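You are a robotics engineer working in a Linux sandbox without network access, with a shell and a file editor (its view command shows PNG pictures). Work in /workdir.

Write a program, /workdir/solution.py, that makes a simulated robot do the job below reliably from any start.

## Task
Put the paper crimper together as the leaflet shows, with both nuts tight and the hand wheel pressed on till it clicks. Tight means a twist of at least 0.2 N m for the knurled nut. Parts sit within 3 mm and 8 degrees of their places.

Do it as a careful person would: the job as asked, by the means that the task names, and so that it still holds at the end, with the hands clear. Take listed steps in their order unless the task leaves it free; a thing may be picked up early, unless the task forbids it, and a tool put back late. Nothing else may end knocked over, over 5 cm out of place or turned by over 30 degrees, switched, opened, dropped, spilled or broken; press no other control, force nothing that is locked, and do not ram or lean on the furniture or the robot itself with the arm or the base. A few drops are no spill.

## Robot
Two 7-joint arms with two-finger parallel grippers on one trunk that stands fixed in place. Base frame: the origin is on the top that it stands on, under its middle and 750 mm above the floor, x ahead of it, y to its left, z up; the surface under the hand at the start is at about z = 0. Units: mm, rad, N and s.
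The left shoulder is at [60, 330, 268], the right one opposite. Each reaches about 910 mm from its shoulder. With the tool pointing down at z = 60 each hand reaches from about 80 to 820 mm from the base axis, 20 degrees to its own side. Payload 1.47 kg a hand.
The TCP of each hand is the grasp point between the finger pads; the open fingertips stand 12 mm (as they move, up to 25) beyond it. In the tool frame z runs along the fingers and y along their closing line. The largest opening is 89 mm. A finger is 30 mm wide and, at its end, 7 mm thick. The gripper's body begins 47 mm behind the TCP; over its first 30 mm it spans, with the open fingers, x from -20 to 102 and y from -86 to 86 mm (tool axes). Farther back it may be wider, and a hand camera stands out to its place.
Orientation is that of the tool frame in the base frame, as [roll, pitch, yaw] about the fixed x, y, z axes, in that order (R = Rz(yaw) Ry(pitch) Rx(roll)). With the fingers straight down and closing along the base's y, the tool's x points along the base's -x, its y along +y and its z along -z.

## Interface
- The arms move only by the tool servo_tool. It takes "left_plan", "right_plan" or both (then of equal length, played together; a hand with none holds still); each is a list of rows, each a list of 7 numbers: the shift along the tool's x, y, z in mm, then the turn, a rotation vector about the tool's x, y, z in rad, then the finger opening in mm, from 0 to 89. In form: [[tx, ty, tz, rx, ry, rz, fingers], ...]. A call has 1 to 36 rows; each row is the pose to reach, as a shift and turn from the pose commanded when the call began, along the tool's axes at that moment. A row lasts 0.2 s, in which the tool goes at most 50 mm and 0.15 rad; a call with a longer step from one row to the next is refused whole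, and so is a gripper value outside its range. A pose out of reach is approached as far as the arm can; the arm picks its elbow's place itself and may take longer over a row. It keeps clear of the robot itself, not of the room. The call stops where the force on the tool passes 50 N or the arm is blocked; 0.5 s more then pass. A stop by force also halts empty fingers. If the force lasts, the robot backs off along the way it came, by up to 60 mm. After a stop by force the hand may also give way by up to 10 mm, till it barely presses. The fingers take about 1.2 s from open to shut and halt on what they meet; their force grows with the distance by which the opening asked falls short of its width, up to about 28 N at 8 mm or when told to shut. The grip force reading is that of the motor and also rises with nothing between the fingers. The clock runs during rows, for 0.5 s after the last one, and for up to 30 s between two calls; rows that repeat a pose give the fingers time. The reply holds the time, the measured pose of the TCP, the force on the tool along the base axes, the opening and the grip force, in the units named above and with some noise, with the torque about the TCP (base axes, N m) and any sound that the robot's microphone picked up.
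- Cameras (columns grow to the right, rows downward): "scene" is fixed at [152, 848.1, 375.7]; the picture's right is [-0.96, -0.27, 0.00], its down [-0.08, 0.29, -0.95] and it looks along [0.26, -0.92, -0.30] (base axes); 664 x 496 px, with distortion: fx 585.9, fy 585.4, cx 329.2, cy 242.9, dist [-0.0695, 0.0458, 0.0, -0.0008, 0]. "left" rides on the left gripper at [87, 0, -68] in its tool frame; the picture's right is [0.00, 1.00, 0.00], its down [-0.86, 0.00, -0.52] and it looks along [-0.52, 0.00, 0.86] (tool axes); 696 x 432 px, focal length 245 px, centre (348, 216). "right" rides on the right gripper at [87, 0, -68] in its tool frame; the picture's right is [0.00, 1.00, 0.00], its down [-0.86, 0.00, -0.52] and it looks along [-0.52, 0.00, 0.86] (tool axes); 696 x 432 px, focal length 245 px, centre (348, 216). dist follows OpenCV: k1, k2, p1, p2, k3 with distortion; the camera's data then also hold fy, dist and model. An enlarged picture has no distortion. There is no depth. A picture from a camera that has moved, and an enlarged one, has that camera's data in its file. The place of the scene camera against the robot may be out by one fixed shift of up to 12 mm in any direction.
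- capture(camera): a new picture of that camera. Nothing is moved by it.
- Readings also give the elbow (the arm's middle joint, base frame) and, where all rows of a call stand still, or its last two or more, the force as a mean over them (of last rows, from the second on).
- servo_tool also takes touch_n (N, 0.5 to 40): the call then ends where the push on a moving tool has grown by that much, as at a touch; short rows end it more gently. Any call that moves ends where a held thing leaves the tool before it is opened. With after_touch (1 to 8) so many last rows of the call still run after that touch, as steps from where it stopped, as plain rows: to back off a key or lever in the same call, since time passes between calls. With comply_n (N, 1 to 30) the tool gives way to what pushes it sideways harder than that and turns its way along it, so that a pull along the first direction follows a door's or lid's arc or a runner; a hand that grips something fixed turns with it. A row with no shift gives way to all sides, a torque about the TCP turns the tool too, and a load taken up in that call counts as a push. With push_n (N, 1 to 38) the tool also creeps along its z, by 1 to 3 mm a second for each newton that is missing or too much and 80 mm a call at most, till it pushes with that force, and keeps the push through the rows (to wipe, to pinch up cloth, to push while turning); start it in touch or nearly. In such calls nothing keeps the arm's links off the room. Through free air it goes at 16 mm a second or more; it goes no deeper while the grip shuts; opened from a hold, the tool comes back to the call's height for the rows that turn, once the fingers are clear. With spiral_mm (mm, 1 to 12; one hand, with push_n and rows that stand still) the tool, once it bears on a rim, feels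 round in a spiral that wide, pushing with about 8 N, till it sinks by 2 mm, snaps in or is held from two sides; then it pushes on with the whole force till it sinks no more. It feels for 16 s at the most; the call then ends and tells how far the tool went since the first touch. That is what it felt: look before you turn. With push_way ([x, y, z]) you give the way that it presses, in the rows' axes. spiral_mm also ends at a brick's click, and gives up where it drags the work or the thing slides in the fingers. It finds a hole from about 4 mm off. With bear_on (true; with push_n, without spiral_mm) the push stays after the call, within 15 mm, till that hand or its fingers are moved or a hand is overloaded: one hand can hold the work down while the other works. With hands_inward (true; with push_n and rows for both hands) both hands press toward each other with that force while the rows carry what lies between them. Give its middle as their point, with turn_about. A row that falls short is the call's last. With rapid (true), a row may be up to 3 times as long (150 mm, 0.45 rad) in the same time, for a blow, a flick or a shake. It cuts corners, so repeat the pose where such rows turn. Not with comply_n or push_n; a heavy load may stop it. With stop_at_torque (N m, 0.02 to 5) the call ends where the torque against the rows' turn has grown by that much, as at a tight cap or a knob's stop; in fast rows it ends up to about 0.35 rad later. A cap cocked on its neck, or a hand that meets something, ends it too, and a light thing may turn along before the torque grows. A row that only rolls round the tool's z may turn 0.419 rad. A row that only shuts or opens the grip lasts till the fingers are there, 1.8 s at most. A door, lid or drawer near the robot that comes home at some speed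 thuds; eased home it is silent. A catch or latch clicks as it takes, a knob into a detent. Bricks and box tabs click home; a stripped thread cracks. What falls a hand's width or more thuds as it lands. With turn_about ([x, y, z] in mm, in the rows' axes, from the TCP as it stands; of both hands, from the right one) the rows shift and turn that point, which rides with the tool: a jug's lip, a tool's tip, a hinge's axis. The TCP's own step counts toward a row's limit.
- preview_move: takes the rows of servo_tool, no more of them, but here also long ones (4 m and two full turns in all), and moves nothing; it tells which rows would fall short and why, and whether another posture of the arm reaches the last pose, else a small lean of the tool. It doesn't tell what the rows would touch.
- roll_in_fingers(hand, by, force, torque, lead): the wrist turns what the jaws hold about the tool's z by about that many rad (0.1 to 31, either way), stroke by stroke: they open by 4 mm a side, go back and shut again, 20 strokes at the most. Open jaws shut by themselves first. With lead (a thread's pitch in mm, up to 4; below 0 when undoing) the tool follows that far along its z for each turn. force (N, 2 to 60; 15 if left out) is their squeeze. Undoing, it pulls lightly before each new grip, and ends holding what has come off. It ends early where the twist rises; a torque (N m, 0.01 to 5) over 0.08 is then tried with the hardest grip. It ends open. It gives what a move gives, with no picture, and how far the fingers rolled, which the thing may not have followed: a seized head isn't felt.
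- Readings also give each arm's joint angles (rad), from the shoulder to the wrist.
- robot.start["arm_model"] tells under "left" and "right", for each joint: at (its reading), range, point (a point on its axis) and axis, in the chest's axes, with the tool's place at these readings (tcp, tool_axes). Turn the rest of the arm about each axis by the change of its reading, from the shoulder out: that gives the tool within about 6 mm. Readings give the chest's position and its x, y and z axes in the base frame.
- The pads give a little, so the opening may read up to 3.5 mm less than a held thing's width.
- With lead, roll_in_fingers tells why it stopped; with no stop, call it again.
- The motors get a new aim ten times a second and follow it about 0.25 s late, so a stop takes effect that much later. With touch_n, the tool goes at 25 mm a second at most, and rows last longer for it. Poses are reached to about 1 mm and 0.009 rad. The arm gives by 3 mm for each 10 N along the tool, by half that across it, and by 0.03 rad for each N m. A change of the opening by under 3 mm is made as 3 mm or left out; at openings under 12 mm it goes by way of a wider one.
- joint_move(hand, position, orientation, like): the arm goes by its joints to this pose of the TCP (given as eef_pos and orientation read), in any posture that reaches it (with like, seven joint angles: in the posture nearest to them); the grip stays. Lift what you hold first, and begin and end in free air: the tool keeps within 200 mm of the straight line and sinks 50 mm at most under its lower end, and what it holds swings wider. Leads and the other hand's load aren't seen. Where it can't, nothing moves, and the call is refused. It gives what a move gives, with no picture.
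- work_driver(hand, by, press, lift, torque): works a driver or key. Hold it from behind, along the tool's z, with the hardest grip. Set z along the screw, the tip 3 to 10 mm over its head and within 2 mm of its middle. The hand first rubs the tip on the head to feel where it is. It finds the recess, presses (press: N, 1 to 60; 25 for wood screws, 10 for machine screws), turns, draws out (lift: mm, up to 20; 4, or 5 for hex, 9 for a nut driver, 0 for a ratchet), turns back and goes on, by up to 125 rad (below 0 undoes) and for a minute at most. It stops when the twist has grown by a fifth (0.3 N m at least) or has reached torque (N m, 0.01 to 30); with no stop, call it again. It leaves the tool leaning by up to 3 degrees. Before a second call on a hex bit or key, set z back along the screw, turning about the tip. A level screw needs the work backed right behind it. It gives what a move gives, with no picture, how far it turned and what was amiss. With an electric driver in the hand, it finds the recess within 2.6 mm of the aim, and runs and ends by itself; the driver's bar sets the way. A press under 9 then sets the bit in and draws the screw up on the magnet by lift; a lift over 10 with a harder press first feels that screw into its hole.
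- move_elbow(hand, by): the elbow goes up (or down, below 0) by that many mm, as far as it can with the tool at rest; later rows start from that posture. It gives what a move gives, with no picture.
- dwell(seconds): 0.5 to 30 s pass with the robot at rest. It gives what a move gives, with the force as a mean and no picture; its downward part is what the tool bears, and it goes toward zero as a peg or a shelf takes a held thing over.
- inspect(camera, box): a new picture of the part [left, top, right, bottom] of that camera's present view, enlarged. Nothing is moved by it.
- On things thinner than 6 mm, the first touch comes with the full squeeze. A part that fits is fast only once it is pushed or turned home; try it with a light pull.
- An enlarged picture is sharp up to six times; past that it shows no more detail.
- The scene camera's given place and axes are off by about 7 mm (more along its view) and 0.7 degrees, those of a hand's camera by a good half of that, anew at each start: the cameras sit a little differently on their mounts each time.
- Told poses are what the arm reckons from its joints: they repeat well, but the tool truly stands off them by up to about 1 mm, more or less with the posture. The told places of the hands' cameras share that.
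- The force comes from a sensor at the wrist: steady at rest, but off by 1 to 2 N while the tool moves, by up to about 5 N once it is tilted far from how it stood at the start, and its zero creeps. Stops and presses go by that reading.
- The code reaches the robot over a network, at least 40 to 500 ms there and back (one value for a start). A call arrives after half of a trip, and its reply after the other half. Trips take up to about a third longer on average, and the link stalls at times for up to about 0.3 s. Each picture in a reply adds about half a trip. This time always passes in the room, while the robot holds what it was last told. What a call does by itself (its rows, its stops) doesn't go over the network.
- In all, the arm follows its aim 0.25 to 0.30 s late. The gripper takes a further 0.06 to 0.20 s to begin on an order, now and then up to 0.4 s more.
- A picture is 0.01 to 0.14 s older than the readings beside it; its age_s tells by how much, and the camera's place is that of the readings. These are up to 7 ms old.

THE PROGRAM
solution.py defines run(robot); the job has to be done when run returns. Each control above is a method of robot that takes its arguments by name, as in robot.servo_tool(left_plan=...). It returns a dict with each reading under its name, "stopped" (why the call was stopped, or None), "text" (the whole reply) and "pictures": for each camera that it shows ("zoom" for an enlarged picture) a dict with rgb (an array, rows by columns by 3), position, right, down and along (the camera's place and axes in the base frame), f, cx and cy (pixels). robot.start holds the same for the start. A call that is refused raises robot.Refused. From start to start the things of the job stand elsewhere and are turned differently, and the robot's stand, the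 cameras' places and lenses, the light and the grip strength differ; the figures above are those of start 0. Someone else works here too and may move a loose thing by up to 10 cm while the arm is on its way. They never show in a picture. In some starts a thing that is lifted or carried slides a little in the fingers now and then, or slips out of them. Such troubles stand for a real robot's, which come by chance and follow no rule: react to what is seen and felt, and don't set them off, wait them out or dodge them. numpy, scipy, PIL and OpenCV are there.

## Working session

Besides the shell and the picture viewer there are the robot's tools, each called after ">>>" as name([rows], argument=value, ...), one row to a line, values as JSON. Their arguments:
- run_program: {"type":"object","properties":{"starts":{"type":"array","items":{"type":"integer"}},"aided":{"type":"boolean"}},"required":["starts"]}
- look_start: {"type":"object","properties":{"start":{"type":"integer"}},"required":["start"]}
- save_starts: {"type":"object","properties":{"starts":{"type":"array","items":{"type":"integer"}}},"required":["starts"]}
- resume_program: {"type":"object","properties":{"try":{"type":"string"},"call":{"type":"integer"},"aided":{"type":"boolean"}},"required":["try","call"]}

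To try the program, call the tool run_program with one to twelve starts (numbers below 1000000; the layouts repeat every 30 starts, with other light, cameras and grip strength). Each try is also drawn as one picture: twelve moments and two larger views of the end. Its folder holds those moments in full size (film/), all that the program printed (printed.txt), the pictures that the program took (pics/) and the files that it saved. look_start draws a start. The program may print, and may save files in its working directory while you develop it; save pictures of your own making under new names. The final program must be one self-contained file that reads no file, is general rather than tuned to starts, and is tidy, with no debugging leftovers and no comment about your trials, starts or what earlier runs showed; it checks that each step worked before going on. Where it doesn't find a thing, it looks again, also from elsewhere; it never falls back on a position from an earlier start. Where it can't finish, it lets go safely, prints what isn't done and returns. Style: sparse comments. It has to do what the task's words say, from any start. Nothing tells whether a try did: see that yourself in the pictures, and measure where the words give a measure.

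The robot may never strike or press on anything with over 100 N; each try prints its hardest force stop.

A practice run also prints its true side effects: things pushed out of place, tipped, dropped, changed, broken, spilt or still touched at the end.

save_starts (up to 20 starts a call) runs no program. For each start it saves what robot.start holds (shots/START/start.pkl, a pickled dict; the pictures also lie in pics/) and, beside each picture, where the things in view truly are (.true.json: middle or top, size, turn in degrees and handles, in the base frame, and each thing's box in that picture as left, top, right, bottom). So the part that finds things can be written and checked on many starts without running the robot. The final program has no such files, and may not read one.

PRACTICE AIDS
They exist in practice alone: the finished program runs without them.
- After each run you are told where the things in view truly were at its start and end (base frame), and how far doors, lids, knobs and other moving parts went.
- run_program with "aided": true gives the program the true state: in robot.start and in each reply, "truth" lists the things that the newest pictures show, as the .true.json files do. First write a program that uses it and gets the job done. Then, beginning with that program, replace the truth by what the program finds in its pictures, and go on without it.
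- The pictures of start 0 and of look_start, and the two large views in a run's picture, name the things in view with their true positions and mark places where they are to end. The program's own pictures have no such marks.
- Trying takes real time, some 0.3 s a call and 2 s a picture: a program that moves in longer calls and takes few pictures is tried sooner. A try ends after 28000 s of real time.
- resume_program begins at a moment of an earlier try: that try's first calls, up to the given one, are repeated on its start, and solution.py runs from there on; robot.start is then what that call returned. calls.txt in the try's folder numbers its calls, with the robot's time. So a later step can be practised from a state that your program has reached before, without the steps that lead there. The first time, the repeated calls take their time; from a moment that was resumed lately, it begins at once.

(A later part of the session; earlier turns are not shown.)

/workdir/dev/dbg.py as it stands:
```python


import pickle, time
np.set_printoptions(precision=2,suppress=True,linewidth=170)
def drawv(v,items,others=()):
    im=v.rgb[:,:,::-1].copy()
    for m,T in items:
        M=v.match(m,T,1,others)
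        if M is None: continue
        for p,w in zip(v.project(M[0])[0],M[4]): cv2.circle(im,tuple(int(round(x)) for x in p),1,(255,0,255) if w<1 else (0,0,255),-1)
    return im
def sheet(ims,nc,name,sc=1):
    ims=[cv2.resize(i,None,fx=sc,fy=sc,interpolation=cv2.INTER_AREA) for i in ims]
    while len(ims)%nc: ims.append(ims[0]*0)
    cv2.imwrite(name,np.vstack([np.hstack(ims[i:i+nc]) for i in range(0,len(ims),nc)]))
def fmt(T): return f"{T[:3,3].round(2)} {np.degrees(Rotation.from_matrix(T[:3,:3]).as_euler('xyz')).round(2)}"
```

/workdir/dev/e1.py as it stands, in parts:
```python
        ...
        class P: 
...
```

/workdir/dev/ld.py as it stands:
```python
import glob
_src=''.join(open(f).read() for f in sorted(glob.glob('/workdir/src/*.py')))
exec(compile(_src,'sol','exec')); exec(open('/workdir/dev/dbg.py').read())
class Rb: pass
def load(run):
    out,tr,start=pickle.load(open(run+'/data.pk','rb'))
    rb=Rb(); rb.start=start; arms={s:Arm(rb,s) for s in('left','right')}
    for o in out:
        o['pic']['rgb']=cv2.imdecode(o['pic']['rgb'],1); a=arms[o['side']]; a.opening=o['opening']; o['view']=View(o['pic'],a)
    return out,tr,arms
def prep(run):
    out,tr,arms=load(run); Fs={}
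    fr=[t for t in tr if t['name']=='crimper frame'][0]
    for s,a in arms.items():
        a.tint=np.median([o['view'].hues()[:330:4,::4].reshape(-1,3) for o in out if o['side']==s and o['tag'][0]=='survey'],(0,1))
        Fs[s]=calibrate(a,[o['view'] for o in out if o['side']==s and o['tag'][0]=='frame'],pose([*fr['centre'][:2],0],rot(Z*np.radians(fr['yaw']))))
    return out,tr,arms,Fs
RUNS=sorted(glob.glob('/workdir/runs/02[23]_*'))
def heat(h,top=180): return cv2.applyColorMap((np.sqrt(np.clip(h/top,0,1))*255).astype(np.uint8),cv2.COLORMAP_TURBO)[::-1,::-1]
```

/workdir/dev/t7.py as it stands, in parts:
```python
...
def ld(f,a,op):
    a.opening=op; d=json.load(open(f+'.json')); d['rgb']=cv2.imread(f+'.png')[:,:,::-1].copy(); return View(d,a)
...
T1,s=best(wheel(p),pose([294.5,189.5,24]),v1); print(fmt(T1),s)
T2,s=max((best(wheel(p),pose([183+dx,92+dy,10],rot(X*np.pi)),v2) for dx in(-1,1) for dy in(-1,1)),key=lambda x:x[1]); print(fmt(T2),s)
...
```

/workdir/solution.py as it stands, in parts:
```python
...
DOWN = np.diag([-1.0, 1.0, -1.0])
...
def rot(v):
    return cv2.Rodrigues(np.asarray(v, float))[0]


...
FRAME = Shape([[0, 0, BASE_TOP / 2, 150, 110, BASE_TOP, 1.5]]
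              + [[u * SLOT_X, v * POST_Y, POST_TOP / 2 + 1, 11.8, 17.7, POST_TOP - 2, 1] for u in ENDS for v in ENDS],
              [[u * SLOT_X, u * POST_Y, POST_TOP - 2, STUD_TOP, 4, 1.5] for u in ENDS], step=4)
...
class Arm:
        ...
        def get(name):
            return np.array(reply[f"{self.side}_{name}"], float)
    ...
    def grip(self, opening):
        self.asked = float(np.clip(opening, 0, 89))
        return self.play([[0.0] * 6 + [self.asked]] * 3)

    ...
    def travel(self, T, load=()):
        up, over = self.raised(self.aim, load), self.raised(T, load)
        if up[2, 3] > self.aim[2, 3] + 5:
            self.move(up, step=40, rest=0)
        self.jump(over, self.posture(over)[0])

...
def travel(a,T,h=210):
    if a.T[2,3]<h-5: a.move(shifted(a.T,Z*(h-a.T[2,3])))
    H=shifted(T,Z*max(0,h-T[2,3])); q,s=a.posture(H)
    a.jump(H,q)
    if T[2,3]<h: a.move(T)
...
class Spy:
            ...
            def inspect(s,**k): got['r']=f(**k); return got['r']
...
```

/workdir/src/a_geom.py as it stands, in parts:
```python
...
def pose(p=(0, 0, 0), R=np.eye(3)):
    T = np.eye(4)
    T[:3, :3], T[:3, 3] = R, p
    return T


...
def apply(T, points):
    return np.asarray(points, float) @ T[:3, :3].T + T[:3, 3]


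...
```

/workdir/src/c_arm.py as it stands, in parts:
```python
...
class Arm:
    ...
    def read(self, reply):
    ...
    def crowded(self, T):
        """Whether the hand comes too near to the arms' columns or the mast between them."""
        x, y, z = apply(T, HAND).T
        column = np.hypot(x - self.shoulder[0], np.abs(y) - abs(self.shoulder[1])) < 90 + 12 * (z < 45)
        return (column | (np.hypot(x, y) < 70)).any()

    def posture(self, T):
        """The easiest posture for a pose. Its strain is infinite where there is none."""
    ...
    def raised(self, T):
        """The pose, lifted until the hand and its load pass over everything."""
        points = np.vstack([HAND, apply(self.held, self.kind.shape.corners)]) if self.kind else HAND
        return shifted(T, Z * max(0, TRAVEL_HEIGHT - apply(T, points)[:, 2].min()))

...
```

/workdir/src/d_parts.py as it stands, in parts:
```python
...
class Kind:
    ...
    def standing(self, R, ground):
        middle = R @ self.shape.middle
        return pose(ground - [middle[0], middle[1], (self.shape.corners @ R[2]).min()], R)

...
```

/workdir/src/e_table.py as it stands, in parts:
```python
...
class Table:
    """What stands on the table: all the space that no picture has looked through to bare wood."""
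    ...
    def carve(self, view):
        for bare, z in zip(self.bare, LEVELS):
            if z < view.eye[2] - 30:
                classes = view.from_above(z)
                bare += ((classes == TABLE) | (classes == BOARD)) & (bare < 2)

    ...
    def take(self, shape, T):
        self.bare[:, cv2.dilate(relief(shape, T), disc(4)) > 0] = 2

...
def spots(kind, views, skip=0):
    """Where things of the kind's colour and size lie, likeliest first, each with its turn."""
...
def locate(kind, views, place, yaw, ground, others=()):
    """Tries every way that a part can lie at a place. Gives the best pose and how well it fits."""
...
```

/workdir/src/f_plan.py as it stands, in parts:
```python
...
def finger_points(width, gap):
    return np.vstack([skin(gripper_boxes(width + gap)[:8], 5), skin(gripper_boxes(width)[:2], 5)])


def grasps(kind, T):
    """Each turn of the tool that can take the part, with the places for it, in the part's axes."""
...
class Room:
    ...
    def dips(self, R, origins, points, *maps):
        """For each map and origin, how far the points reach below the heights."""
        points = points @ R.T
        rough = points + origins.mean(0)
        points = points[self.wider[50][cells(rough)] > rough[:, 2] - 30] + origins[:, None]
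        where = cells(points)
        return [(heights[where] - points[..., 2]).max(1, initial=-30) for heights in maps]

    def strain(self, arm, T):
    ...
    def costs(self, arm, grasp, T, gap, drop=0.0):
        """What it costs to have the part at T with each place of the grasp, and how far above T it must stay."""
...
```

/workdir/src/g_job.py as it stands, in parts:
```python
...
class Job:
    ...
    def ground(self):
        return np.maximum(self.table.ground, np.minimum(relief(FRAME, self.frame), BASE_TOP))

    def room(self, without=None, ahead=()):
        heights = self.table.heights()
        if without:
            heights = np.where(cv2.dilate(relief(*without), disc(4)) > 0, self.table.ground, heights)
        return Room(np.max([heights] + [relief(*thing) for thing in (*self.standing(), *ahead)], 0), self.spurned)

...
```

View /workdir/start0/pics/000_scene.png

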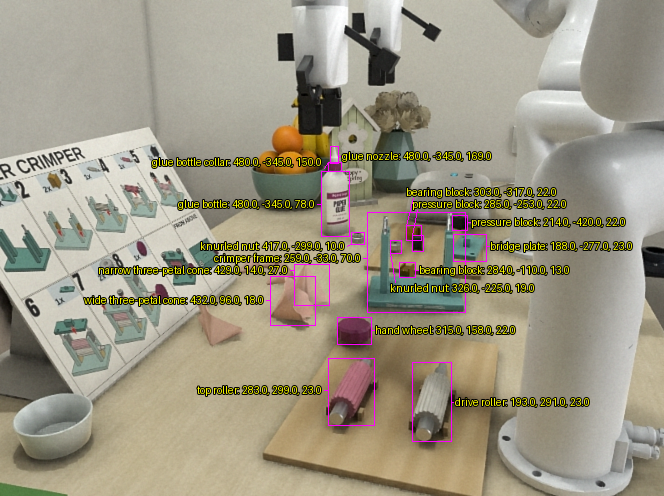

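```bash
cd /workdir; export OMP_NUM_THREADS=1; cat > dev/off.py <<'E'
exec(open('/workdir/dev/ld.py').read())
import sys
NAMES={'bearing block':BEARING_BLOCK,'drive roller':DRIVE,'top roller':IDLER,'pressure block':PRESSURE_BLOCK,'bridge plate':PLATE,'knurled nut':KNURLED_NUT,'hand wheel':HAND_WHEEL}
def lean(P): return round(np.degrees(np.arccos(-P[2,2])))
def mkjob(n):
    run=[r for r in RUNS if r.endswith('start%d'%n)][0]
    out,tr,arms,Fs=prep(run)
    job=Job.__new__(Job); job.arms=list(arms.values()); job.frame=Fs['right']; job.built=[]; job.spurned=[]
    vs=[o['view'] for o in out if o['tag'][0]=='survey']; job.table=Table(vs)
    for o in out:
        if o['tag'][0]=='look': job.table.carve(o['view'])
    job.table.take(FRAME,job.frame)
    return job,out,tr,vs
def loc(job,out,vs,t):
    k=NAMES[t['name']]
    p,yaw=min(job.spots(k,vs),key=lambda s:np.linalg.norm(s[0]-t['centre'][:2]))
    zs=[o['view'] for o in out if o['tag'][0]=='part' and o['tag'][3]==t['centre']]
    return (k,*locate(k,zs,p,yaw,job.ground(),job.standing()[:1]))
E
cat > /tmp/d.py <<'E'
exec(open('/workdir/dev/off.py').read())
ims=[]
for n in (30,48):
    job,out,tr,vs=mkjob(n)
    print([o['tag'][0] for o in out][:30])
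    im=heat(job.room().heights).copy()
    ims.append(im[40:,30:-30])
    if n==30:
        for t in tr: print(t['name'],t.get('centre'),t.get('size'),t.get('yaw'))
sheet(ims,1,'/tmp/h.png',2)
E
python /tmp/d.py
```

```text
['survey', 'survey', 'survey', 'frame', 'survey', 'frame', 'survey', 'frame', 'survey', 'frame', 'look', 'part', 'part', 'part', 'look', 'part', 'part', 'part', 'survey', 'survey', 'survey', 'frame', 'survey', 'frame', 'survey', 'frame', 'survey', 'frame', 'look', 'part']
crimper frame [259.0, -33.0, 70.0] [150.0, 110.0, 139.0] -172.0
bearing block [284.0, -110.0, 13.0] [20.0, 26.0, 26.0] -12.0
pressure block [285.0, -253.0, 22.0] [20.0, 26.0, 26.0] -172.0
bearing block [303.0, -317.0, 22.0] [20.0, 26.0, 26.0] -120.0
pressure block [214.0, -420.0, 22.0] [20.0, 26.0, 26.0] -132.0
drive roller [193.0, 291.0, 23.0] [29.0, 29.0, 142.0] 178.0
top roller [283.0, 299.0, 23.0] [29.0, 29.0, 120.0] 178.0
bridge plate [188.0, -277.0, 23.0] [128.0, 52.0, 28.0] -97.0
knurled nut [417.0, -299.0, 10.0] [27.0, 27.0, 19.0] -124.0
knurled nut [326.0, -225.0, 19.0] [27.0, 27.0, 19.0] -115.0
hand wheel [315.0, 158.0, 22.0] [46.0, 46.0, 25.0] 60.0
glue nozzle [480.0, -345.0, 169.0] None None
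glue bottle collar [480.0, -345.0, 150.0] [29.0, 28.0, 16.0] -128.0
narrow three-petal cone [429.0, 14.0, 27.0] None None
glue bottle [480.0, -345.0, 78.0] [61.0, 41.0, 155.0] -128.0
wide three-petal cone [432.0, 96.0, 18.0] None None
nail lamp [248.0, -564.0, 50.0] [210.0, 197.0, 99.0] -90.0
paper calyx [239.0, 501.0, 17.0] None None
large paper leaf [257.0, 585.0, 3.0] None None
bird house ornament [509.0, -607.0, 138.0] [153.0, 50.0, 276.0] -144.0
oval sign [500.0, -595.0, 91.0] [86.0, 3.0, 65.0] -144.0
parts board [235.0, 266.0, 10.0] [300.0, 210.0, 20.0] -92.0
wide two-petal cone [496.0, -36.0, 11.0] None None
paper snip [200.0, 89.0, 0.0] None None
medium paper leaf [205.0, 600.0, 2.0] None None
parts board [262.0, -285.0, 5.0] [300.0, 210.0, 9.0] -90.0
['survey', 'survey', 'survey', 'frame', 'survey', 'frame', 'survey', 'frame', 'survey', 'frame', 'look', 'part', 'part', 'part', 'look', 'part', 'part', 'part', 'survey', 'survey', 'survey', 'frame', 'survey', 'frame', 'survey', 'frame', 'survey', 'frame', 'look', 'part']
```

View /tmp/h.png

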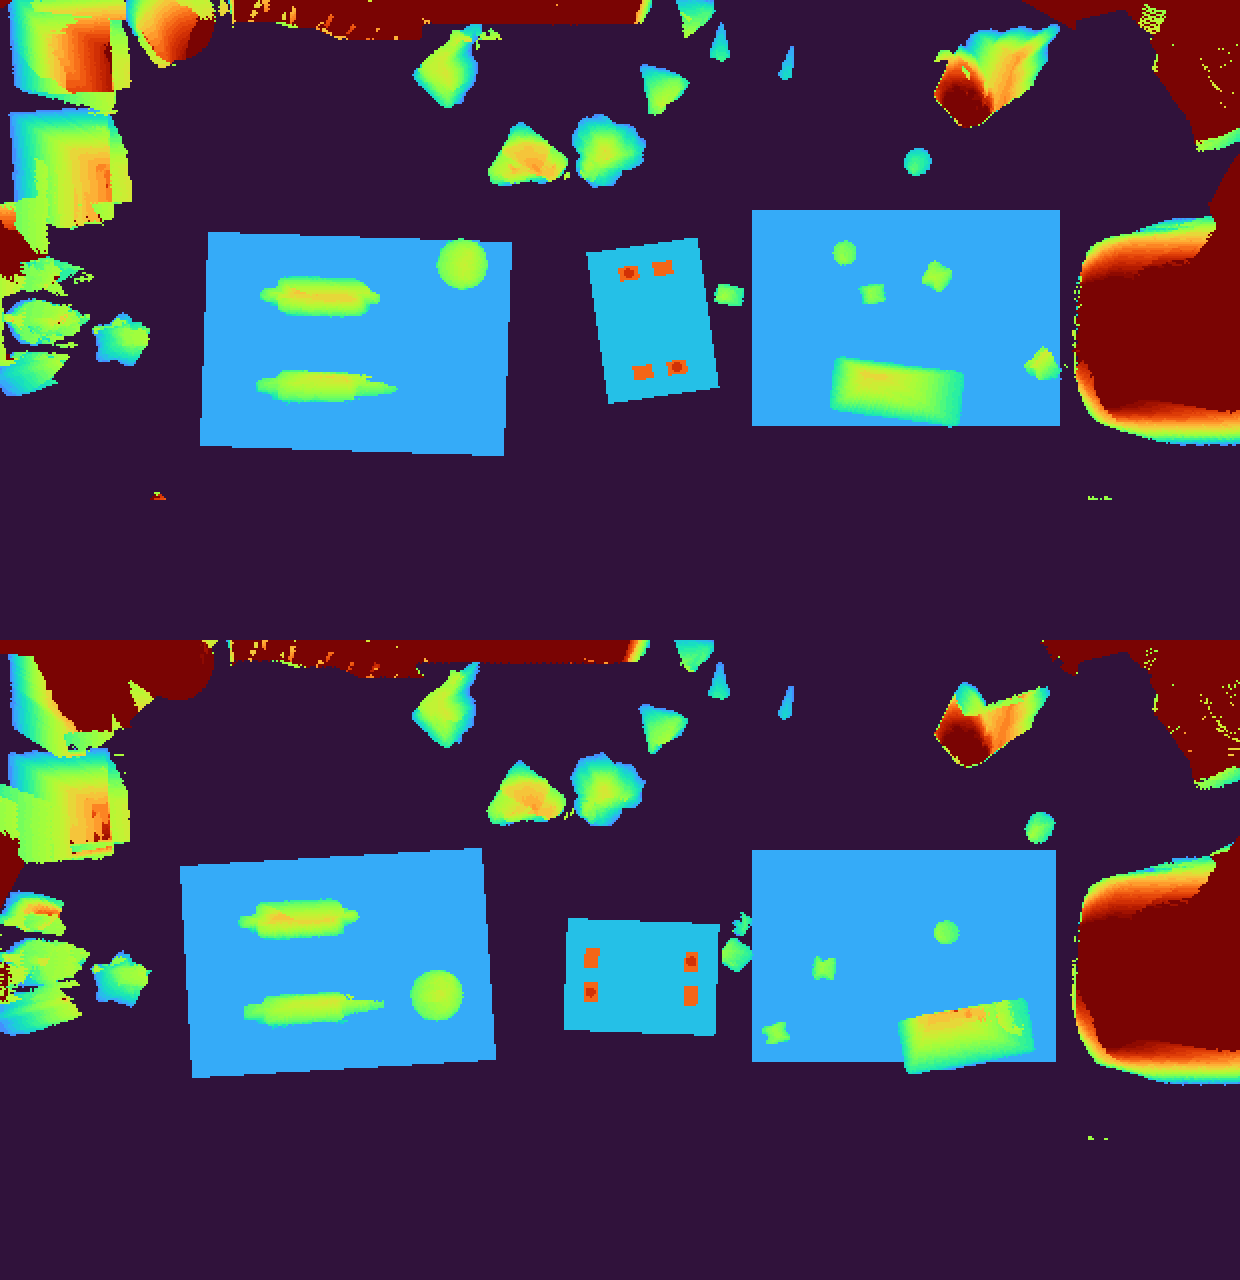

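```bash
cd /workdir; export OMP_NUM_THREADS=1; cat >> dev/off.py <<'E'
def why(room,arm,g,T,gap):
    R,o=T[:3,:3]@g.R,apply(T,g.origins); P=pose(o[g.costs.argmin()],R); p=arm.posture(P)
    if arm.crowded(P): return 'crowd'
    if p.strain>MOST_STRAIN: return f'strain{p.strain:.1f}'
    h=arm.posture(arm.raised(P)).strain
    if h>MOST_STRAIN+.5: return f'high{h:.1f}'
    if room.strain(arm,P)==np.inf: return 'links'
    a,=room.dips(R,o,finger_points(g.width,gap),room.heights); b,=room.dips(R,o,BODY,room.wider[8])
    c=room.costs(arm,g,T,gap)[0]
    return f'tips{a.min():.0f} body{b.min():.0f} c{c.min():.1f}'
def table_of(job,k,T):
    room=job.room((k.shape,T))
    for g in grasps(k,T):
        R=T[:3,:3]@g.R
        w=[why(room,a,g,T,7) for a in job.arms]
        print('  w',g.width,'z',R[:,2].round(2),'x',R[:,0].round(2),w)
E
cat > /tmp/d.py <<'E'
exec(open('/workdir/dev/off.py').read())
job,out,tr,vs=mkjob(30)
t=[t for t in tr if t['name']=='pressure block'][1]
k,T,s=loc(job,out,vs,t); print(fmt(T)); table_of(job,k,T)
t=[t for t in tr if t['name']=='drive roller'][0]
k,T,s=loc(job,out,vs,t); print(fmt(T)); 
room=job.room((k.shape,T))
for g in grasps(k,T):
    R=T[:3,:3]@g.R
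    if abs(R[1,2])<.3: print('  w',g.width,'z',R[:,2].round(2),'x',R[:,0].round(2),[why(room,a,g,T,7) for a in job.arms])
E
python /tmp/d.py
```

```text
[ 213.94 -420.71   21.82] [ 0.   -0.   48.47]
  w 19.6 z [ 0.65 -0.57 -0.5 ] x [ 0.37 -0.33  0.87] ['crowd', 'crowd']
  w 19.6 z [ 0.59 -0.53 -0.61] x [ 0.46 -0.4   0.79] ['crowd', 'crowd']
  w 19.6 z [ 0.53 -0.47 -0.71] x [ 0.53 -0.47  0.71] ['crowd', 'crowd']
  w 19.6 z [ 0.46 -0.4  -0.79] x [ 0.59 -0.53  0.61] ['crowd', 'crowd']
  w 19.6 z [ 0.37 -0.33 -0.87] x [ 0.65 -0.57  0.5 ] ['crowd', 'crowd']
  w 19.6 z [ 0.29 -0.25 -0.92] x [ 0.69 -0.61  0.38] ['crowd', 'crowd']
  w 19.6 z [ 0.19 -0.17 -0.97] x [ 0.72 -0.64  0.26] ['crowd', 'crowd']
  w 19.6 z [ 0.1  -0.09 -0.99] x [ 0.74 -0.66  0.13] ['straininf', 'straininf']
  w 19.6 z [ 0.  0. -1.] x [ 0.75 -0.66 -0.  ] ['straininf', 'straininf']
  w 19.6 z [-0.1   0.09 -0.99] x [ 0.74 -0.66 -0.13] ['straininf', 'links']
  w 19.6 z [-0.19  0.17 -0.97] x [ 0.72 -0.64 -0.26] ['straininf', 'links']
  w 19.6 z [-0.29  0.25 -0.92] x [ 0.69 -0.61 -0.38] ['straininf', 'links']
  w 19.6 z [-0.37  0.33 -0.87] x [ 0.65 -0.57 -0.5 ] ['straininf', 'links']
  w 19.6 z [-0.46  0.4  -0.79] x [ 0.59 -0.53 -0.61] ['straininf', 'links']
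  w 19.6 z [-0.53  0.47 -0.71] x [ 0.53 -0.47 -0.71] ['straininf', 'links']
  w 19.6 z [-0.59  0.53 -0.61] x [ 0.46 -0.4  -0.79] ['straininf', 'links']
  w 19.6 z [-0.65  0.57 -0.5 ] x [ 0.37 -0.33 -0.87] ['straininf', 'links']
  w 19.6 z [ 0.65 -0.57 -0.5 ] x [-0.37  0.33 -0.87] ['crowd', 'crowd']
  w 19.6 z [ 0.59 -0.53 -0.61] x [-0.46  0.4  -0.79] ['crowd', 'crowd']
  w 19.6 z [ 0.53 -0.47 -0.71] x [-0.53  0.47 -0.71] ['crowd', 'crowd']
  w 19.6 z [ 0.46 -0.4  -0.79] x [-0.59  0.53 -0.61] ['crowd', 'crowd']
  w 19.6 z [ 0.37 -0.33 -0.87] x [-0.65  0.57 -0.5 ] ['crowd', 'crowd']
  w 19.6 z [ 0.29 -0.25 -0.92] x [-0.69  0.61 -0.38] ['crowd', 'crowd']
  w 19.6 z [ 0.19 -0.17 -0.97] x [-0.72  0.64 -0.26] ['crowd', 'crowd']
  w 19.6 z [ 0.1  -0.09 -0.99] x [-0.74  0.66 -0.13] ['crowd', 'crowd']
  w 19.6 z [ 0.  0. -1.] x [-0.75  0.66  0.  ] ['crowd', 'crowd']
  w 19.6 z [-0.1   0.09 -0.99] x [-0.74  0.66  0.13] ['crowd', 'crowd']
  w 19.6 z [-0.19  0.17 -0.97] x [-0.72  0.64  0.26] ['straininf', 'links']
  w 19.6 z [-0.29  0.25 -0.92] x [-0.69  0.61  0.38] ['straininf', 'links']
  w 19.6 z [-0.37  0.33 -0.87] x [-0.65  0.57  0.5 ] ['straininf', 'links']
  w 19.6 z [-0.46  0.4  -0.79] x [-0.59  0.53  0.61] ['straininf', 'links']
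  w 19.6 z [-0.53  0.47 -0.71] x [-0.53  0.47  0.71] ['straininf', 'links']
  w 19.6 z [-0.59  0.53 -0.61] x [-0.46  0.4   0.79] ['straininf', 'links']
  w 19.6 z [-0.65  0.57 -0.5 ] x [-0.37  0.33  0.87] ['straininf', 'links']
  w 26 z [ 0.57  0.65 -0.5 ] x [0.33 0.37 0.87] ['straininf', 'tips260 body250 cinf']
  w 26 z [ 0.53  0.59 -0.61] x [0.4  0.46 0.79] ['straininf', 'tips256 body241 cinf']
  w 26 z [ 0.47  0.53 -0.71] x [0.47 0.53 0.71] ['straininf', 'tips253 body234 cinf']
  w 26 z [ 0.4   0.46 -0.79] x [0.53 0.59 0.61] ['straininf', 'tips249 body227 cinf']
  w 26 z [ 0.33  0.37 -0.87] x [0.57 0.65 0.5 ] ['straininf', 'links']
  w 26 z [ 0.25  0.29 -0.92] x [0.61 0.69 0.38] ['straininf', 'strain2.1']
  w 26 z [ 0.17  0.19 -0.97] x [0.64 0.72 0.26] ['straininf', 'straininf']
  w 26 z [ 0.09  0.1  -0.99] x [0.66 0.74 0.13] ['straininf', 'straininf']
  w 26 z [-0.  0. -1.] x [ 0.66  0.75 -0.  ] ['straininf', 'straininf']
  w 26 z [-0.09 -0.1  -0.99] x [ 0.66  0.74 -0.13] ['straininf', 'strain2.8']
  w 26 z [-0.17 -0.19 -0.97] x [ 0.64  0.72 -0.26] ['straininf', 'tips25 body132 cinf']
  w 26 z [-0.25 -0.29 -0.92] x [ 0.61  0.69 -0.38] ['strain1.5', 'tips27 body-18 cinf']
  w 26 z [-0.33 -0.37 -0.87] x [ 0.57  0.65 -0.5 ] ['tips27 body-3 cinf', 'tips27 body-3 cinf']
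  w 26 z [-0.4  -0.46 -0.79] x [ 0.53  0.59 -0.61] ['tips27 body15 cinf', 'tips27 body15 cinf']
  w 26 z [-0.47 -0.53 -0.71] x [ 0.47  0.53 -0.71] ['strain1.5', 'tips25 body33 cinf']
  w 26 z [-0.53 -0.59 -0.61] x [ 0.4   0.46 -0.79] ['strain1.6', 'tips24 body49 cinf']
  w 26 z [-0.57 -0.65 -0.5 ] x [ 0.33  0.37 -0.87] ['strain1.7', 'tips25 body66 cinf']
  w 26 z [ 0.57  0.65 -0.5 ] x [-0.33 -0.37 -0.87] ['straininf', 'tips260 body260 cinf']
  w 26 z [ 0.53  0.59 -0.61] x [-0.4  -0.46 -0.79] ['straininf', 'tips256 body251 cinf']
  w 26 z [ 0.47  0.53 -0.71] x [-0.47 -0.53 -0.71] ['straininf', 'tips253 body243 cinf']
  w 26 z [ 0.4   0.46 -0.79] x [-0.53 -0.59 -0.61] ['straininf', 'links']
  w 26 z [ 0.33  0.37 -0.87] x [-0.57 -0.65 -0.5 ] ['straininf', 'links']
  w 26 z [ 0.25  0.29 -0.92] x [-0.61 -0.69 -0.38] ['straininf', 'strain2.6']
  w 26 z [ 0.17  0.19 -0.97] x [-0.64 -0.72 -0.26] ['straininf', 'straininf']
  w 26 z [ 0.09  0.1  -0.99] x [-0.66 -0.74 -0.13] ['straininf', 'straininf']
  w 26 z [-0.  0. -1.] x [-0.66 -0.75  0.  ] ['straininf', 'straininf']
  w 26 z [-0.09 -0.1  -0.99] x [-0.66 -0.74  0.13] ['straininf', 'strain2.4']
  w 26 z [-0.17 -0.19 -0.97] x [-0.64 -0.72  0.26] ['straininf', 'tips25 body194 cinf']
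  w 26 z [-0.25 -0.29 -0.92] x [-0.61 -0.69  0.38] ['strain1.5', 'tips27 body153 cinf']
  w 26 z [-0.33 -0.37 -0.87] x [-0.57 -0.65  0.5 ] ['tips27 body-16 cinf', 'tips27 body-16 cinf']
  w 26 z [-0.4  -0.46 -0.79] x [-0.53 -0.59  0.61] ['tips27 body-30 cinf', 'tips27 body-30 cinf']
  w 26 z [-0.47 -0.53 -0.71] x [-0.47 -0.53  0.71] ['strain1.5', 'tips25 body-30 cinf']
  w 26 z [-0.53 -0.59 -0.61] x [-0.4  -0.46  0.79] ['strain1.6', 'tips24 body-15 cinf']
  w 26 z [-0.57 -0.65 -0.5 ] x [-0.33 -0.37  0.87] ['strain1.7', 'tips25 body4 cinf']
[192.39 301.28  22.24] [-180.     90.     87.71]
  w 29 z [-0.01 -0.26 -0.97] x [-0.04 -0.97  0.26] ['crowd', 'crowd']
  w 29 z [-0.01 -0.13 -0.99] x [-0.04 -0.99  0.13] ['crowd', 'crowd']
  w 29 z [ 0.  0. -1.] x [-0.04 -1.   -0.  ] ['crowd', 'crowd']
  w 29 z [ 0.01  0.13 -0.99] x [-0.04 -0.99 -0.13] ['crowd', 'crowd']
  w 29 z [ 0.01  0.26 -0.97] x [-0.04 -0.97 -0.26] ['crowd', 'crowd']
  w 29 z [-0.01 -0.26 -0.97] x [ 0.04  0.97 -0.26] ['crowd', 'crowd']
  w 29 z [-0.01 -0.13 -0.99] x [ 0.04  0.99 -0.13] ['crowd', 'crowd']
  w 29 z [ 0.  0. -1.] x [0.04 1.   0.  ] ['crowd', 'crowd']
  w 29 z [ 0.01  0.13 -0.99] x [0.04 0.99 0.13] ['crowd', 'crowd']
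  w 29 z [ 0.01  0.26 -0.97] x [0.04 0.97 0.26] ['crowd', 'crowd']
  w 29 z [ 0.16 -0.27 -0.95] x [-0.08 -0.96  0.25] ['crowd', 'crowd']
  w 29 z [ 0.17 -0.14 -0.98] x [-0.06 -0.99  0.13] ['crowd', 'crowd']
  w 29 z [ 0.17 -0.01 -0.98] x [-0.04 -1.   -0.  ] ['crowd', 'crowd']
  w 29 z [ 0.18  0.12 -0.98] x [-0.02 -0.99 -0.13] ['crowd', 'crowd']
  w 29 z [ 0.18  0.25 -0.95] x [ 0.01 -0.97 -0.25] ['crowd', 'crowd']
  w 29 z [ 0.16 -0.27 -0.95] x [ 0.08  0.96 -0.25] ['crowd', 'crowd']
  w 29 z [ 0.17 -0.14 -0.98] x [ 0.06  0.99 -0.13] ['crowd', 'crowd']
  w 29 z [ 0.17 -0.01 -0.98] x [0.04 1.   0.  ] ['crowd', 'crowd']
  w 29 z [ 0.18  0.12 -0.98] x [0.02 0.99 0.13] ['crowd', 'crowd']
  w 29 z [ 0.18  0.25 -0.95] x [-0.01  0.97  0.25] ['crowd', 'crowd']
  w 29 z [ 0.32 -0.27 -0.91] x [-0.13 -0.96  0.24] ['crowd', 'crowd']
  w 29 z [ 0.33 -0.14 -0.93] x [-0.08 -0.99  0.12] ['crowd', 'crowd']
  w 29 z [ 0.34 -0.01 -0.94] x [-0.04 -1.   -0.  ] ['crowd', 'crowd']
  w 29 z [ 0.34  0.12 -0.93] x [ 0.   -0.99 -0.12] ['crowd', 'crowd']
  w 29 z [ 0.34  0.25 -0.91] x [ 0.05 -0.97 -0.24] ['crowd', 'crowd']
  w 29 z [ 0.32 -0.27 -0.91] x [ 0.13  0.96 -0.24] ['crowd', 'crowd']
  w 29 z [ 0.33 -0.14 -0.93] x [ 0.08  0.99 -0.12] ['crowd', 'crowd']
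  w 29 z [ 0.34 -0.01 -0.94] x [0.04 1.   0.  ] ['crowd', 'crowd']
  w 29 z [ 0.34  0.12 -0.93] x [-0.    0.99  0.12] ['crowd', 'crowd']
  w 29 z [ 0.34  0.25 -0.91] x [-0.05  0.97  0.24] ['crowd', 'crowd']
  w 29 z [ 0.47 -0.28 -0.84] x [-0.17 -0.96  0.22] ['crowd', 'crowd']
  w 29 z [ 0.49 -0.15 -0.86] x [-0.1  -0.99  0.11] ['crowd', 'crowd']
  w 29 z [ 0.5  -0.02 -0.87] x [-0.04 -1.   -0.  ] ['crowd', 'crowd']
  w 29 z [ 0.5   0.11 -0.86] x [ 0.03 -0.99 -0.11] ['crowd', 'crowd']
  w 29 z [ 0.49  0.24 -0.84] x [ 0.09 -0.97 -0.22] ['crowd', 'crowd']
  w 29 z [ 0.47 -0.28 -0.84] x [ 0.17  0.96 -0.22] ['crowd', 'crowd']
  w 29 z [ 0.49 -0.15 -0.86] x [ 0.1   0.99 -0.11] ['crowd', 'crowd']
  w 29 z [ 0.5  -0.02 -0.87] x [0.04 1.   0.  ] ['crowd', 'crowd']
  w 29 z [ 0.5   0.11 -0.86] x [-0.03  0.99  0.11] ['crowd', 'crowd']
  w 29 z [ 0.49  0.24 -0.84] x [-0.09  0.97  0.22] ['crowd', 'crowd']
  w 29 z [-0.47  0.28 -0.84] x [0.17 0.96 0.22] ['tips34 body12 cinf', 'tips34 body12 cinf']
  w 29 z [-0.49  0.15 -0.86] x [0.1  0.99 0.11] ['tips33 body12 cinf', 'tips33 body12 cinf']
  w 29 z [-0.5   0.02 -0.87] x [0.04 1.   0.  ] ['tips30 body10 cinf', 'tips30 body10 cinf']
  w 29 z [-0.5  -0.11 -0.86] x [-0.03  0.99 -0.11] ['tips30 body11 cinf', 'strain1.5']
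  w 29 z [-0.49 -0.24 -0.84] x [-0.09  0.97 -0.22] ['tips30 body11 cinf', 'straininf']
  w 29 z [-0.47  0.28 -0.84] x [-0.17 -0.96 -0.22] ['tips34 body12 cinf', 'tips34 body12 cinf']
  w 29 z [-0.49  0.15 -0.86] x [-0.1  -0.99 -0.11] ['tips33 body12 cinf', 'tips33 body12 cinf']
  w 29 z [-0.5   0.02 -0.87] x [-0.04 -1.   -0.  ] ['tips30 body10 cinf', 'tips30 body10 cinf']
  w 29 z [-0.5  -0.11 -0.86] x [ 0.03 -0.99  0.11] ['tips30 body11 cinf', 'strain1.5']
  w 29 z [-0.49 -0.24 -0.84] x [ 0.09 -0.97  0.22] ['tips30 body11 cinf', 'straininf']
  w 29 z [-0.32  0.27 -0.91] x [0.13 0.96 0.24] ['crowd', 'crowd']
  w 29 z [-0.33  0.14 -0.93] x [0.08 0.99 0.12] ['crowd', 'crowd']
  w 29 z [-0.34  0.01 -0.94] x [ 0.04  1.   -0.  ] ['crowd', 'crowd']
  w 29 z [-0.34 -0.12 -0.93] x [-0.    0.99 -0.12] ['crowd', 'crowd']
  w 29 z [-0.34 -0.25 -0.91] x [-0.05  0.97 -0.24] ['crowd', 'crowd']
  w 29 z [-0.32  0.27 -0.91] x [-0.13 -0.96 -0.24] ['crowd', 'crowd']
  w 29 z [-0.33  0.14 -0.93] x [-0.08 -0.99 -0.12] ['crowd', 'crowd']
  w 29 z [-0.34  0.01 -0.94] x [-0.04 -1.    0.  ] ['crowd', 'crowd']
  w 29 z [-0.34 -0.12 -0.93] x [ 0.   -0.99  0.12] ['crowd', 'crowd']
  w 29 z [-0.34 -0.25 -0.91] x [ 0.05 -0.97  0.24] ['crowd', 'crowd']
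  w 29 z [-0.16  0.27 -0.95] x [0.08 0.96 0.25] ['crowd', 'crowd']
  w 29 z [-0.17  0.14 -0.98] x [0.06 0.99 0.13] ['crowd', 'crowd']
  w 29 z [-0.17  0.01 -0.98] x [0.04 1.   0.  ] ['crowd', 'crowd']
  w 29 z [-0.18 -0.12 -0.98] x [ 0.02  0.99 -0.13] ['crowd', 'crowd']
  w 29 z [-0.18 -0.25 -0.95] x [-0.01  0.97 -0.25] ['crowd', 'crowd']
  w 29 z [-0.16  0.27 -0.95] x [-0.08 -0.96 -0.25] ['crowd', 'crowd']
  w 29 z [-0.17  0.14 -0.98] x [-0.06 -0.99 -0.13] ['crowd', 'crowd']
  w 29 z [-0.17  0.01 -0.98] x [-0.04 -1.   -0.  ] ['crowd', 'crowd']
  w 29 z [-0.18 -0.12 -0.98] x [-0.02 -0.99  0.13] ['crowd', 'crowd']
  w 29 z [-0.18 -0.25 -0.95] x [ 0.01 -0.97  0.25] ['crowd', 'crowd']
```

```bash
cd /workdir; ls runs | tr '\n' ' '; cat dev/k1.py; cat dev/e1_rollers.py; ls runs/00[3-9]*/ | head -60
```

```text
002_start1 004_start0 005_start2 006_start0 007_start0 008_start2 009_start2 010_start2 011_start2 012_start2 013_start2 014_start2 015_start2 016_start2 017_start2 018_start2 019_start2 020_start2 021_start2 022_start30 022_start37 023_start31 023_start34 023_start35 023_start36 023_start40 023_start41 023_start43 023_start48 023_start50 023_start52 def ry(a):
    c,s=np.cos(a),np.sin(a); o=0*c
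    return np.stack([c,o,s,o,o+1,o,-s,o,c],-1).reshape(*np.shape(a),3,3)
def rz(a):
    c,s=np.cos(a),np.sin(a); o=0*c
    return np.stack([c,-s,o,s,c,o,o,o,o+1],-1).reshape(*np.shape(a),3,3)
def wrap(a): return (a+np.pi)%(2*np.pi)-np.pi
UP,FORE=np.array([52.5,0,293]),np.array([-77.5,0,342.5])
LIM=np.array([[-3.054,3.054],[-2.025,2.059],[-3.054,3.054],[-.052,3.159],[-3.054,3.054],[-1.658,3.107],[-3.054,3.054]])
def postures(h,T,n=120):
    sg=1 if h=='right' else -1; S=np.array([60,-330*sg,268.])
    q7=np.linspace(-3.05,3.05,n)
    R6=T[:3,:3]@rz(np.pi-q7); F=T[:3,3]-150*T[:3,2]
    W=F+R6@np.array([76,0,-97.]); d=W-S
    a,b=np.linalg.norm(UP),np.linalg.norm(FORE)
    with np.errstate(invalid='ignore'):
        q4=np.arccos(((d*d).sum(1)-a*a-b*b)/(2*a*b))+np.arctan2(UP[0],UP[2])-np.arctan2(FORE[0],FORE[2])
        v=ry(-q4)@UP+FORE; d6=np.einsum('nij,ni->nj',R6,d)
        c=np.arccos(v[:,2]/np.hypot(d6[:,0],d6[:,2]))
    out=[]
    for u in(-1,1):
        q6=wrap(np.arctan2(-d6[:,0],d6[:,2])+u*c)
        R5=R6@ry(-q6); d5=np.einsum('nij,ni->nj',R5,d)*np.sign(v[:,:1]); q5=-np.arctan2(d5[:,1],d5[:,0])
        R3=R5@rz(-q5)@ry(-q4); E=S+R3@UP
        for w in(-1,1):
            q2=w*np.arccos(np.clip(R3[:,2,2],-1,1)); q1=np.arctan2(w*R3[:,1,2],w*R3[:,0,2]); q3=np.arctan2(w*R3[:,2,1],-w*R3[:,2,0])
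            out.append(np.c_[sg*q1,q2,sg*q3,q4,sg*q5,q6,sg*q7,E,W])
    out=np.vstack(out); m=np.minimum(out[:,:7]-LIM[:,0],LIM[:,1]-out[:,:7]).min(1)
    return np.c_[out,m][m>0]
def run(robot):
    L,R,F=setup(robot)
    travel(R,tool([250,-450,300],3.14-.5))
    for shape,c,lean,z in((DRIVE_ROLLER,[184,315,23.5],.4,47.5),(TOP_ROLLER,[274,313,23.5],.3,77)):
        T=pose(c,rot(X*np.pi/2))
        vs=[]
        for p,yaw in(([300,250,210],-2.0),([300,380,210],2.0)):
            travel(L,tool(p,yaw,0),200); L.grip(60); vs.append(L.look(apply(T,shape.corners),10))
        T,s=fit(shape,T,vs,COARSE+FINE); print('located',fmt(T),s)
        ax=T[:3,2]; up=unit(Z-ax*ax[2]); T=pose(T[:3,3],np.c_[np.cross(up,ax),up,ax]); T=T@turn(Z*0)
        best=None
        for sg in(1,-1):
          for flip in (0,np.pi):
            G=turn(Z*sg*lean)@pose(R=np.c_[Z,-X,-Y])@turn(Z*flip)@pose([0,0,-16]); st=L.posture(T@G)[1]
            if best is None or st<best[0]: best=st,G,sg
        _,G,sg=best; print(best[0],sg)
        P=T@G; travel(L,P@pose([0,0,-70]),150); L.grip(48)
        T2,s,v=see(L,shape,T,prior=(T,np.eye(3),[1,1,.3,.005,.005,.02])); print('pre',fmt(T2),s)
        P=shifted(P,T2[:3,3]-T[:3,3]); L.move(P@pose([0,0,-25]),step=15); r=L.move(P,step=5,touch_n=6); print(r['stopped'])
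        r=L.grip(0); print('gripped',L.opening,L.force)
        H=inv(L.T)@T2; L.move(shifted(P,Z*60)+0,step=8); L.wait(); print('weight',L.force,L.torque)
        H=inhand(L,shape,H,(2,.3,2,.01,.03,.01))
        ax=H[:3,2]; up=unit(-Z+ax*ax[2]); H=pose(H[:3,3],np.c_[np.cross(up,ax),up,ax]); print('H',fmt(H))
        opts=[pose(R=rot(Z*a)@np.c_[Y,Z,X]) for a in((0,) if shape is DRIVE_ROLLER else (0,np.pi))]
        st=[L.posture(F@pose([0,0,130])@o@inv(H))[1] for o in opts]; print(st)
        F,H=insert(L,shape,H,F,opts[int(np.argmin(st))],POST_TOP+8,z)
        r=L.grip(40); L.move(shifted(L.aim,Z*110))
        T,s,v=see(L,shape,F@pose([0,0,z])@opts[int(np.argmin(st))],others=[(FRAME,F)]); print('placed',fmt(inv(F)@T),s)
    L.look(apply(F,FRAME.corners))
runs/004_start0/:
calls.txt
film
film.png
pics
printed.txt
solution.py

runs/005_start2/:
calls.txt
film
film.png
leaf00.pkl
leaf01.pkl
leaf02.pkl
leaf03.pkl
leaf04.pkl
leaf10.pkl
leaf11.pkl
leaf12.pkl
leaf13.pkl
leaf14.pkl
pics
printed.txt
solution.py

runs/006_start0/:
bb_lying.pkl
bb_side.pkl
bb_top.pkl
br_side.pkl
br_top.pkl
calls.txt
dr_top.pkl
film
film.png
fr_a.pkl
fr_b.pkl
fr_top.pkl
hw_side.pkl
hw_top.pkl
nut_inv.pkl
nut_side.pkl
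nut_top.pkl
pb_side.pkl
pb_top.pkl
pics
printed.txt
r_end.pkl
solution.py
tr_side.pkl
tr_top.pkl

runs/007_start0/:
bb0.pkl
bb1.pkl
bb2.pkl
bb3.pkl
bb4.pkl
bb5.pkl
```

```bash
cd /workdir; cat dev/k0.py; grep -l -i preview runs/*/calls.txt; for r in $(grep -l -i preview runs/*/calls.txt); do d=$(dirname $r); echo $d; head -c 1500 $d/printed.txt; done
```

```text
from v0 import *
DOWN=np.diag([-1.,1,-1])
class Chain:
    def __init__(s,start,h):
        m=start['arm_model'][h]; C=np.array(start['chest axes']).T; c=np.array(start['chest position'])
        s.q0=np.array(m['at']); s.lim=np.array(m['range']); s.pt=np.array(m['point'])@C.T+c; s.ax=unit(np.array(m['axis'])@C.T)
        U,_,V=np.linalg.svd(C@np.array(m['tool_axes']).T)
        s.T0=pose(C@m['tcp']+c,U@V)
    def fk(s,q):
        R=np.eye(3);t=np.zeros(3);P=np.empty((7,3));A=np.empty((7,3))
        for i in range(7):
            P[i]=R@s.pt[i]+t; A[i]=R@s.ax[i]
            R=R@rot(s.ax[i]*(q[i]-s.q0[i])); t=P[i]-R@s.pt[i]
        return pose(t,R)@s.T0,P,A
    def ik(s,T,q,rest=None,n=40):
        q=np.array(q,float)
        for i in range(n):
            F,P,A=s.fk(q); e=np.r_[(T[:3,3]-F[:3,3])/200,rotvec(T[:3,:3]@F[:3,:3].T)]
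            J=np.r_[np.cross(A,F[:3,3]-P).T/200,A.T]
            Ji=J.T@np.linalg.inv(J@J.T+1e-4*np.eye(6)); d=Ji@e
            if rest is not None: d+=(np.eye(7)-Ji@J)@(np.array([0,0,.5,0,.1,0,0])*(rest-q))
            q+=d/max(1,np.abs(d).max()/.4)
            if np.abs(d).max()<1e-3: break
        return q,np.abs(e).max()<2e-3
if __name__=='__main__':
    st=pickle.load(open('../shots/0/start.pkl','rb'))
    c=Chain(st,'right')
    print(c.fk(np.array([1.047, -2.012, -1.012, 3.159, -1.29, 1.824, 0.929]))[0][:3,3],c.fk(np.array([0.744, -1.621, -1.061, 2.953, -0.777, 1.686, 1.677]))[0][:3,3])
    T,P,A=c.fk(np.zeros(7)); print(T,P,A)
    for tilt in(0,-.3,.3,.8):
      for z in(25,100,200):
        for r in(100,125,150,200,250):
            q,ok=c.ik(pose([60+r,-330,z],rot(Z*3.14)@rot(Y*tilt)@DOWN),[0,-.3,0,2,0,1.2,0],np.zeros(7)); print(tilt,z,r,ok,q[[1,3,5]].round(2),end=' | ')
        print()
runs/008_start2/calls.txt
runs/009_start2/calls.txt
runs/008_start2
jm [ 1.42 -0.57 -0.87  2.27  2.7  -1.3  -2.33] got [ 1.43 -0.58 -0.87  2.27  2.69 -1.3  -2.33] [-0.3 -0.1 -0.4] None 4.5 4.8
refused [ 0.96 -0.93 -0.52  2.76  2.71 -1.28 -2.33] it found no way there; nothing moved
   [ 180.6 -350.1  121.1] [ 1.23 -1.02 -0.76  2.97  2.44 -1.15 -2.  ]
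   [ 180.7 -350.7   86.1] [ 1.24 -0.93 -0.87  3.03  2.33 -1.01 -1.96]
   [ 180.6 -350.6  121.2] [ 1.24 -1.02 -0.77  2.96  2.44 -1.16 -2.  ]
{'stopped': None, 'text': "right hand would fall short: row 1, 2, 3 (row 1: the arm would meet the robot's body; short by 65.0 mm and 0.0 rad; no clear posture reaches the last pose from here)", 'right hand would fall short': "row 1, 2, 3 (row 1: the arm would meet the robot's body; short by 65.0 mm and 0.0 rad; no clear posture reaches the last pose from here)", 'pictures': {}}
refused [ 0.97 -0.94 -0.52  2.76  2.71 -1.28 -0.79] it found no way there; nothing moved
   [ 181.6 -349.9  120.7] [ 1.08 -0.88 -0.7   2.94  2.52 -1.05 -1.19]
   [ 181.6 -349.8  120.7] [ 1.08 -0.88 -0.7   2.94  2.52 -1.05 -1.19]
   [ 181.6 -349.8  120.7] [ 1.08 -0.88 -0.7   2.94  2.52 -1.05 -1.19]
refused [ 0.96 -0.93 -0.52  2.76  2.71 -1.27  2.33] it found no way there; nothing moved
   [ 180.9 -349.8  120.1] [ 1.43 -1.24 -0.84  3.01  2.33 -1.33 -2.53]
   [ 180.9 -349.8  120.2] [ 1.43 -1.24 -0.84  3.01  2.33 -1.33 -2.53]
   [ 180.9 -349.8  120.2] [ 1.43 -1.24 -0.84  3.01  2.33 -1.33 -2.53]
refused [ 0.97 -0.94 -0.52  2.76  2.71 -1.28 -0.03] it found no way there; nothing moved
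   [ 18runs/009_start2
700 351.0843267440796
```

```bash
cd /workdir; ls runs/009_start2 runs/007_start0; sed -n '/^def run/,$p' runs/009_start2/solution.py; sed -n '/^def run/,$p' runs/007_start0/solution.py
```

```text
runs/007_start0:
bb0.pkl
bb1.pkl
bb2.pkl
bb3.pkl
bb4.pkl
bb5.pkl
br0.pkl
br1.pkl
br2.pkl
br3.pkl
br4.pkl
br5.pkl
calls.txt
film
film.png
fing20.pkl
fing46.pkl
fing89.pkl
fr00.pkl
fr01.pkl
fr02.pkl
fr03.pkl
fr04.pkl
fr05.pkl
fr06.pkl
fr07.pkl
fr08.pkl
fr09.pkl
fr10.pkl
fr11.pkl
nut0.pkl
nut1.pkl
nut2.pkl
nut3.pkl
nut4.pkl
nut5.pkl
pb0.pkl
pb1.pkl
pb2.pkl
pb3.pkl
pb4.pkl
pb5.pkl
pics
printed.txt
solution.py

runs/009_start2:
calls.txt
film
film.png
pics
prev.pkl
printed.txt
solution.py
def run(robot):
    b=B(robot); rng=np.random.default_rng(0); out=[]
    b.go('left',[250,450,350],Rz(1.2)@DOWN)
    robot.joint_move(hand='right',position=[330,-330,200],orientation=[3.1416,0,0],like=[0,-.7,0,2.6,0,1.2,0]); b.up(robot.dwell(seconds=.5))
    p0,R0=b.pose('right'); t0=time.time()
    for k in range(700):
        r=rng.uniform(110,200); az=rng.uniform(-.7,1.0); z=rng.choice([30,30,100,160]); t=rng.choice([0,.2,.4,.6,.8]); ta=rng.uniform(-.9,.9); yaw=rng.uniform(-3.14,3.14); op=rng.choice([20,35,35,60])
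        p=np.array([60+r*np.cos(az),-330+r*np.sin(az),z]); R=Rz(az+ta)@Ry(t)@Rz(yaw)@DOWN
        row=[*(R0.T@(p-p0)),*Rot.from_matrix(R0.T@R).as_rotvec(),op]
        x=robot.preview_move(right_plan=[[float(v) for v in row]])['text']
        out.append((p,R,op,x,(r,az,z,t,ta,yaw)))
        if time.time()-t0>500: break
    pickle.dump(out,open('prev.pkl','wb')); print(len(out),time.time()-t0)
def run(robot):
    b=B(robot)
    def lk(h,t,dist,yaw,pitch,mm,name):
        R=Rz(yaw)@Ry(pitch)@DOWN
        r=b.look(h,t,dist,R)
        b.up(robot.dwell(seconds=0.5))
        print(name,r['stopped'],b.pose(h)[0],b.last[h+'_joint angles'])
        b.zoom(h,t,mm,name)
    F=[259,-33,80]
    b.go('left',[300,330,300],Rz(0.5)@DOWN)
    k=0
    b.go('right',[300,-130,300],Rz(-0.5)@DOWN)
    for yaw,pitch in((0,0.5),(0,0.0),(-0.8,0.5),(-0.8,-0.3),(-1.6,0.4),(-1.6,-0.3),(-2.4,0.1),(-3.1,0.5),(-3.1,-0.1),(-3.9,0.3),(-4.6,0.4),(-4.6,-0.2)):
        lk('right',F,250,yaw,pitch,80,f'fr{k:02d}'); k+=1
    b.go('right',[300,-130,300],Rz(-3.1)@DOWN)
    for nm,t,mm,ds in(('bb',[303,-317,22],26,170),('pb',[285,-253,22],26,170),('nut',[326,-225,19],26,170),('br',[188,-277,23],55,220)):
        b.go('right',[300,-270,200],Rz(-3.1)@DOWN)
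        for j,(yaw,pitch) in enumerate(((-3.1,0.5),(-3.1,-0.3),(-2.2,0),(-1.6,-0.3),(-3.0,0.0),(-4.2,-0.3))):
            lk('right',t,ds,yaw,pitch,mm,f'{nm}{j}')
    b.go('right',[300,-130,300],Rz(-3.1)@DOWN)
    b.go('right',[330,-100,250],Rz(-1.57)@DOWN)
    b.go('right',[330,-100,200],Rz(-1.57)@DOWN)
    for op in(89,46,20):
        b.go('right',[330,-100,200],op=op,hold=6)
        b.go('left',[330,150,200],Rz(1.57)@DOWN,op=op,hold=6)
        pickle.dump(robot.capture(camera='right')['pictures']['right'],open(f'fing{op}.pkl','wb'))
        p,R=b.pose('left')
        b.go('right',[330,-100,200],Rz(-1.57)@DOWN)
        P=robot.inspect(camera='scene',box=[200,50,450,300])
```

```bash
cd /workdir; cat > dev/g1.py <<'E'
import pickle
def run(robot):
    L=Arm(robot,'left'); out=[]
    for yaw in (-np.pi/2+.25, np.pi+.25):
        L.travel(pose([290,400,280],rot(Z*yaw)@DOWN))
        for op in (20,36,52,89) if yaw<0 else (36,):
            L.grip(op); robot.dwell(seconds=.5)
            c=robot.start['pictures']['scene']; q=np.array([c['right'],c['down'],c['along']])@(apply(L.T,[0,0,-80])-c['position'])
            u,v=c['f']*q[:2]/q[2]+[c['cx'],c['cy']]
            p=robot.inspect(camera='scene',box=[int(u-200),max(0,int(v-150)),int(u+200),max(0,int(v-150))+300])['pictures']['zoom']
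            out.append((L.T,L.opening,p))
    pickle.dump(out,open('prof.pk','wb'))
E
cat src/*.py dev/g1.py > solution.py
```

```text
(no output)
```

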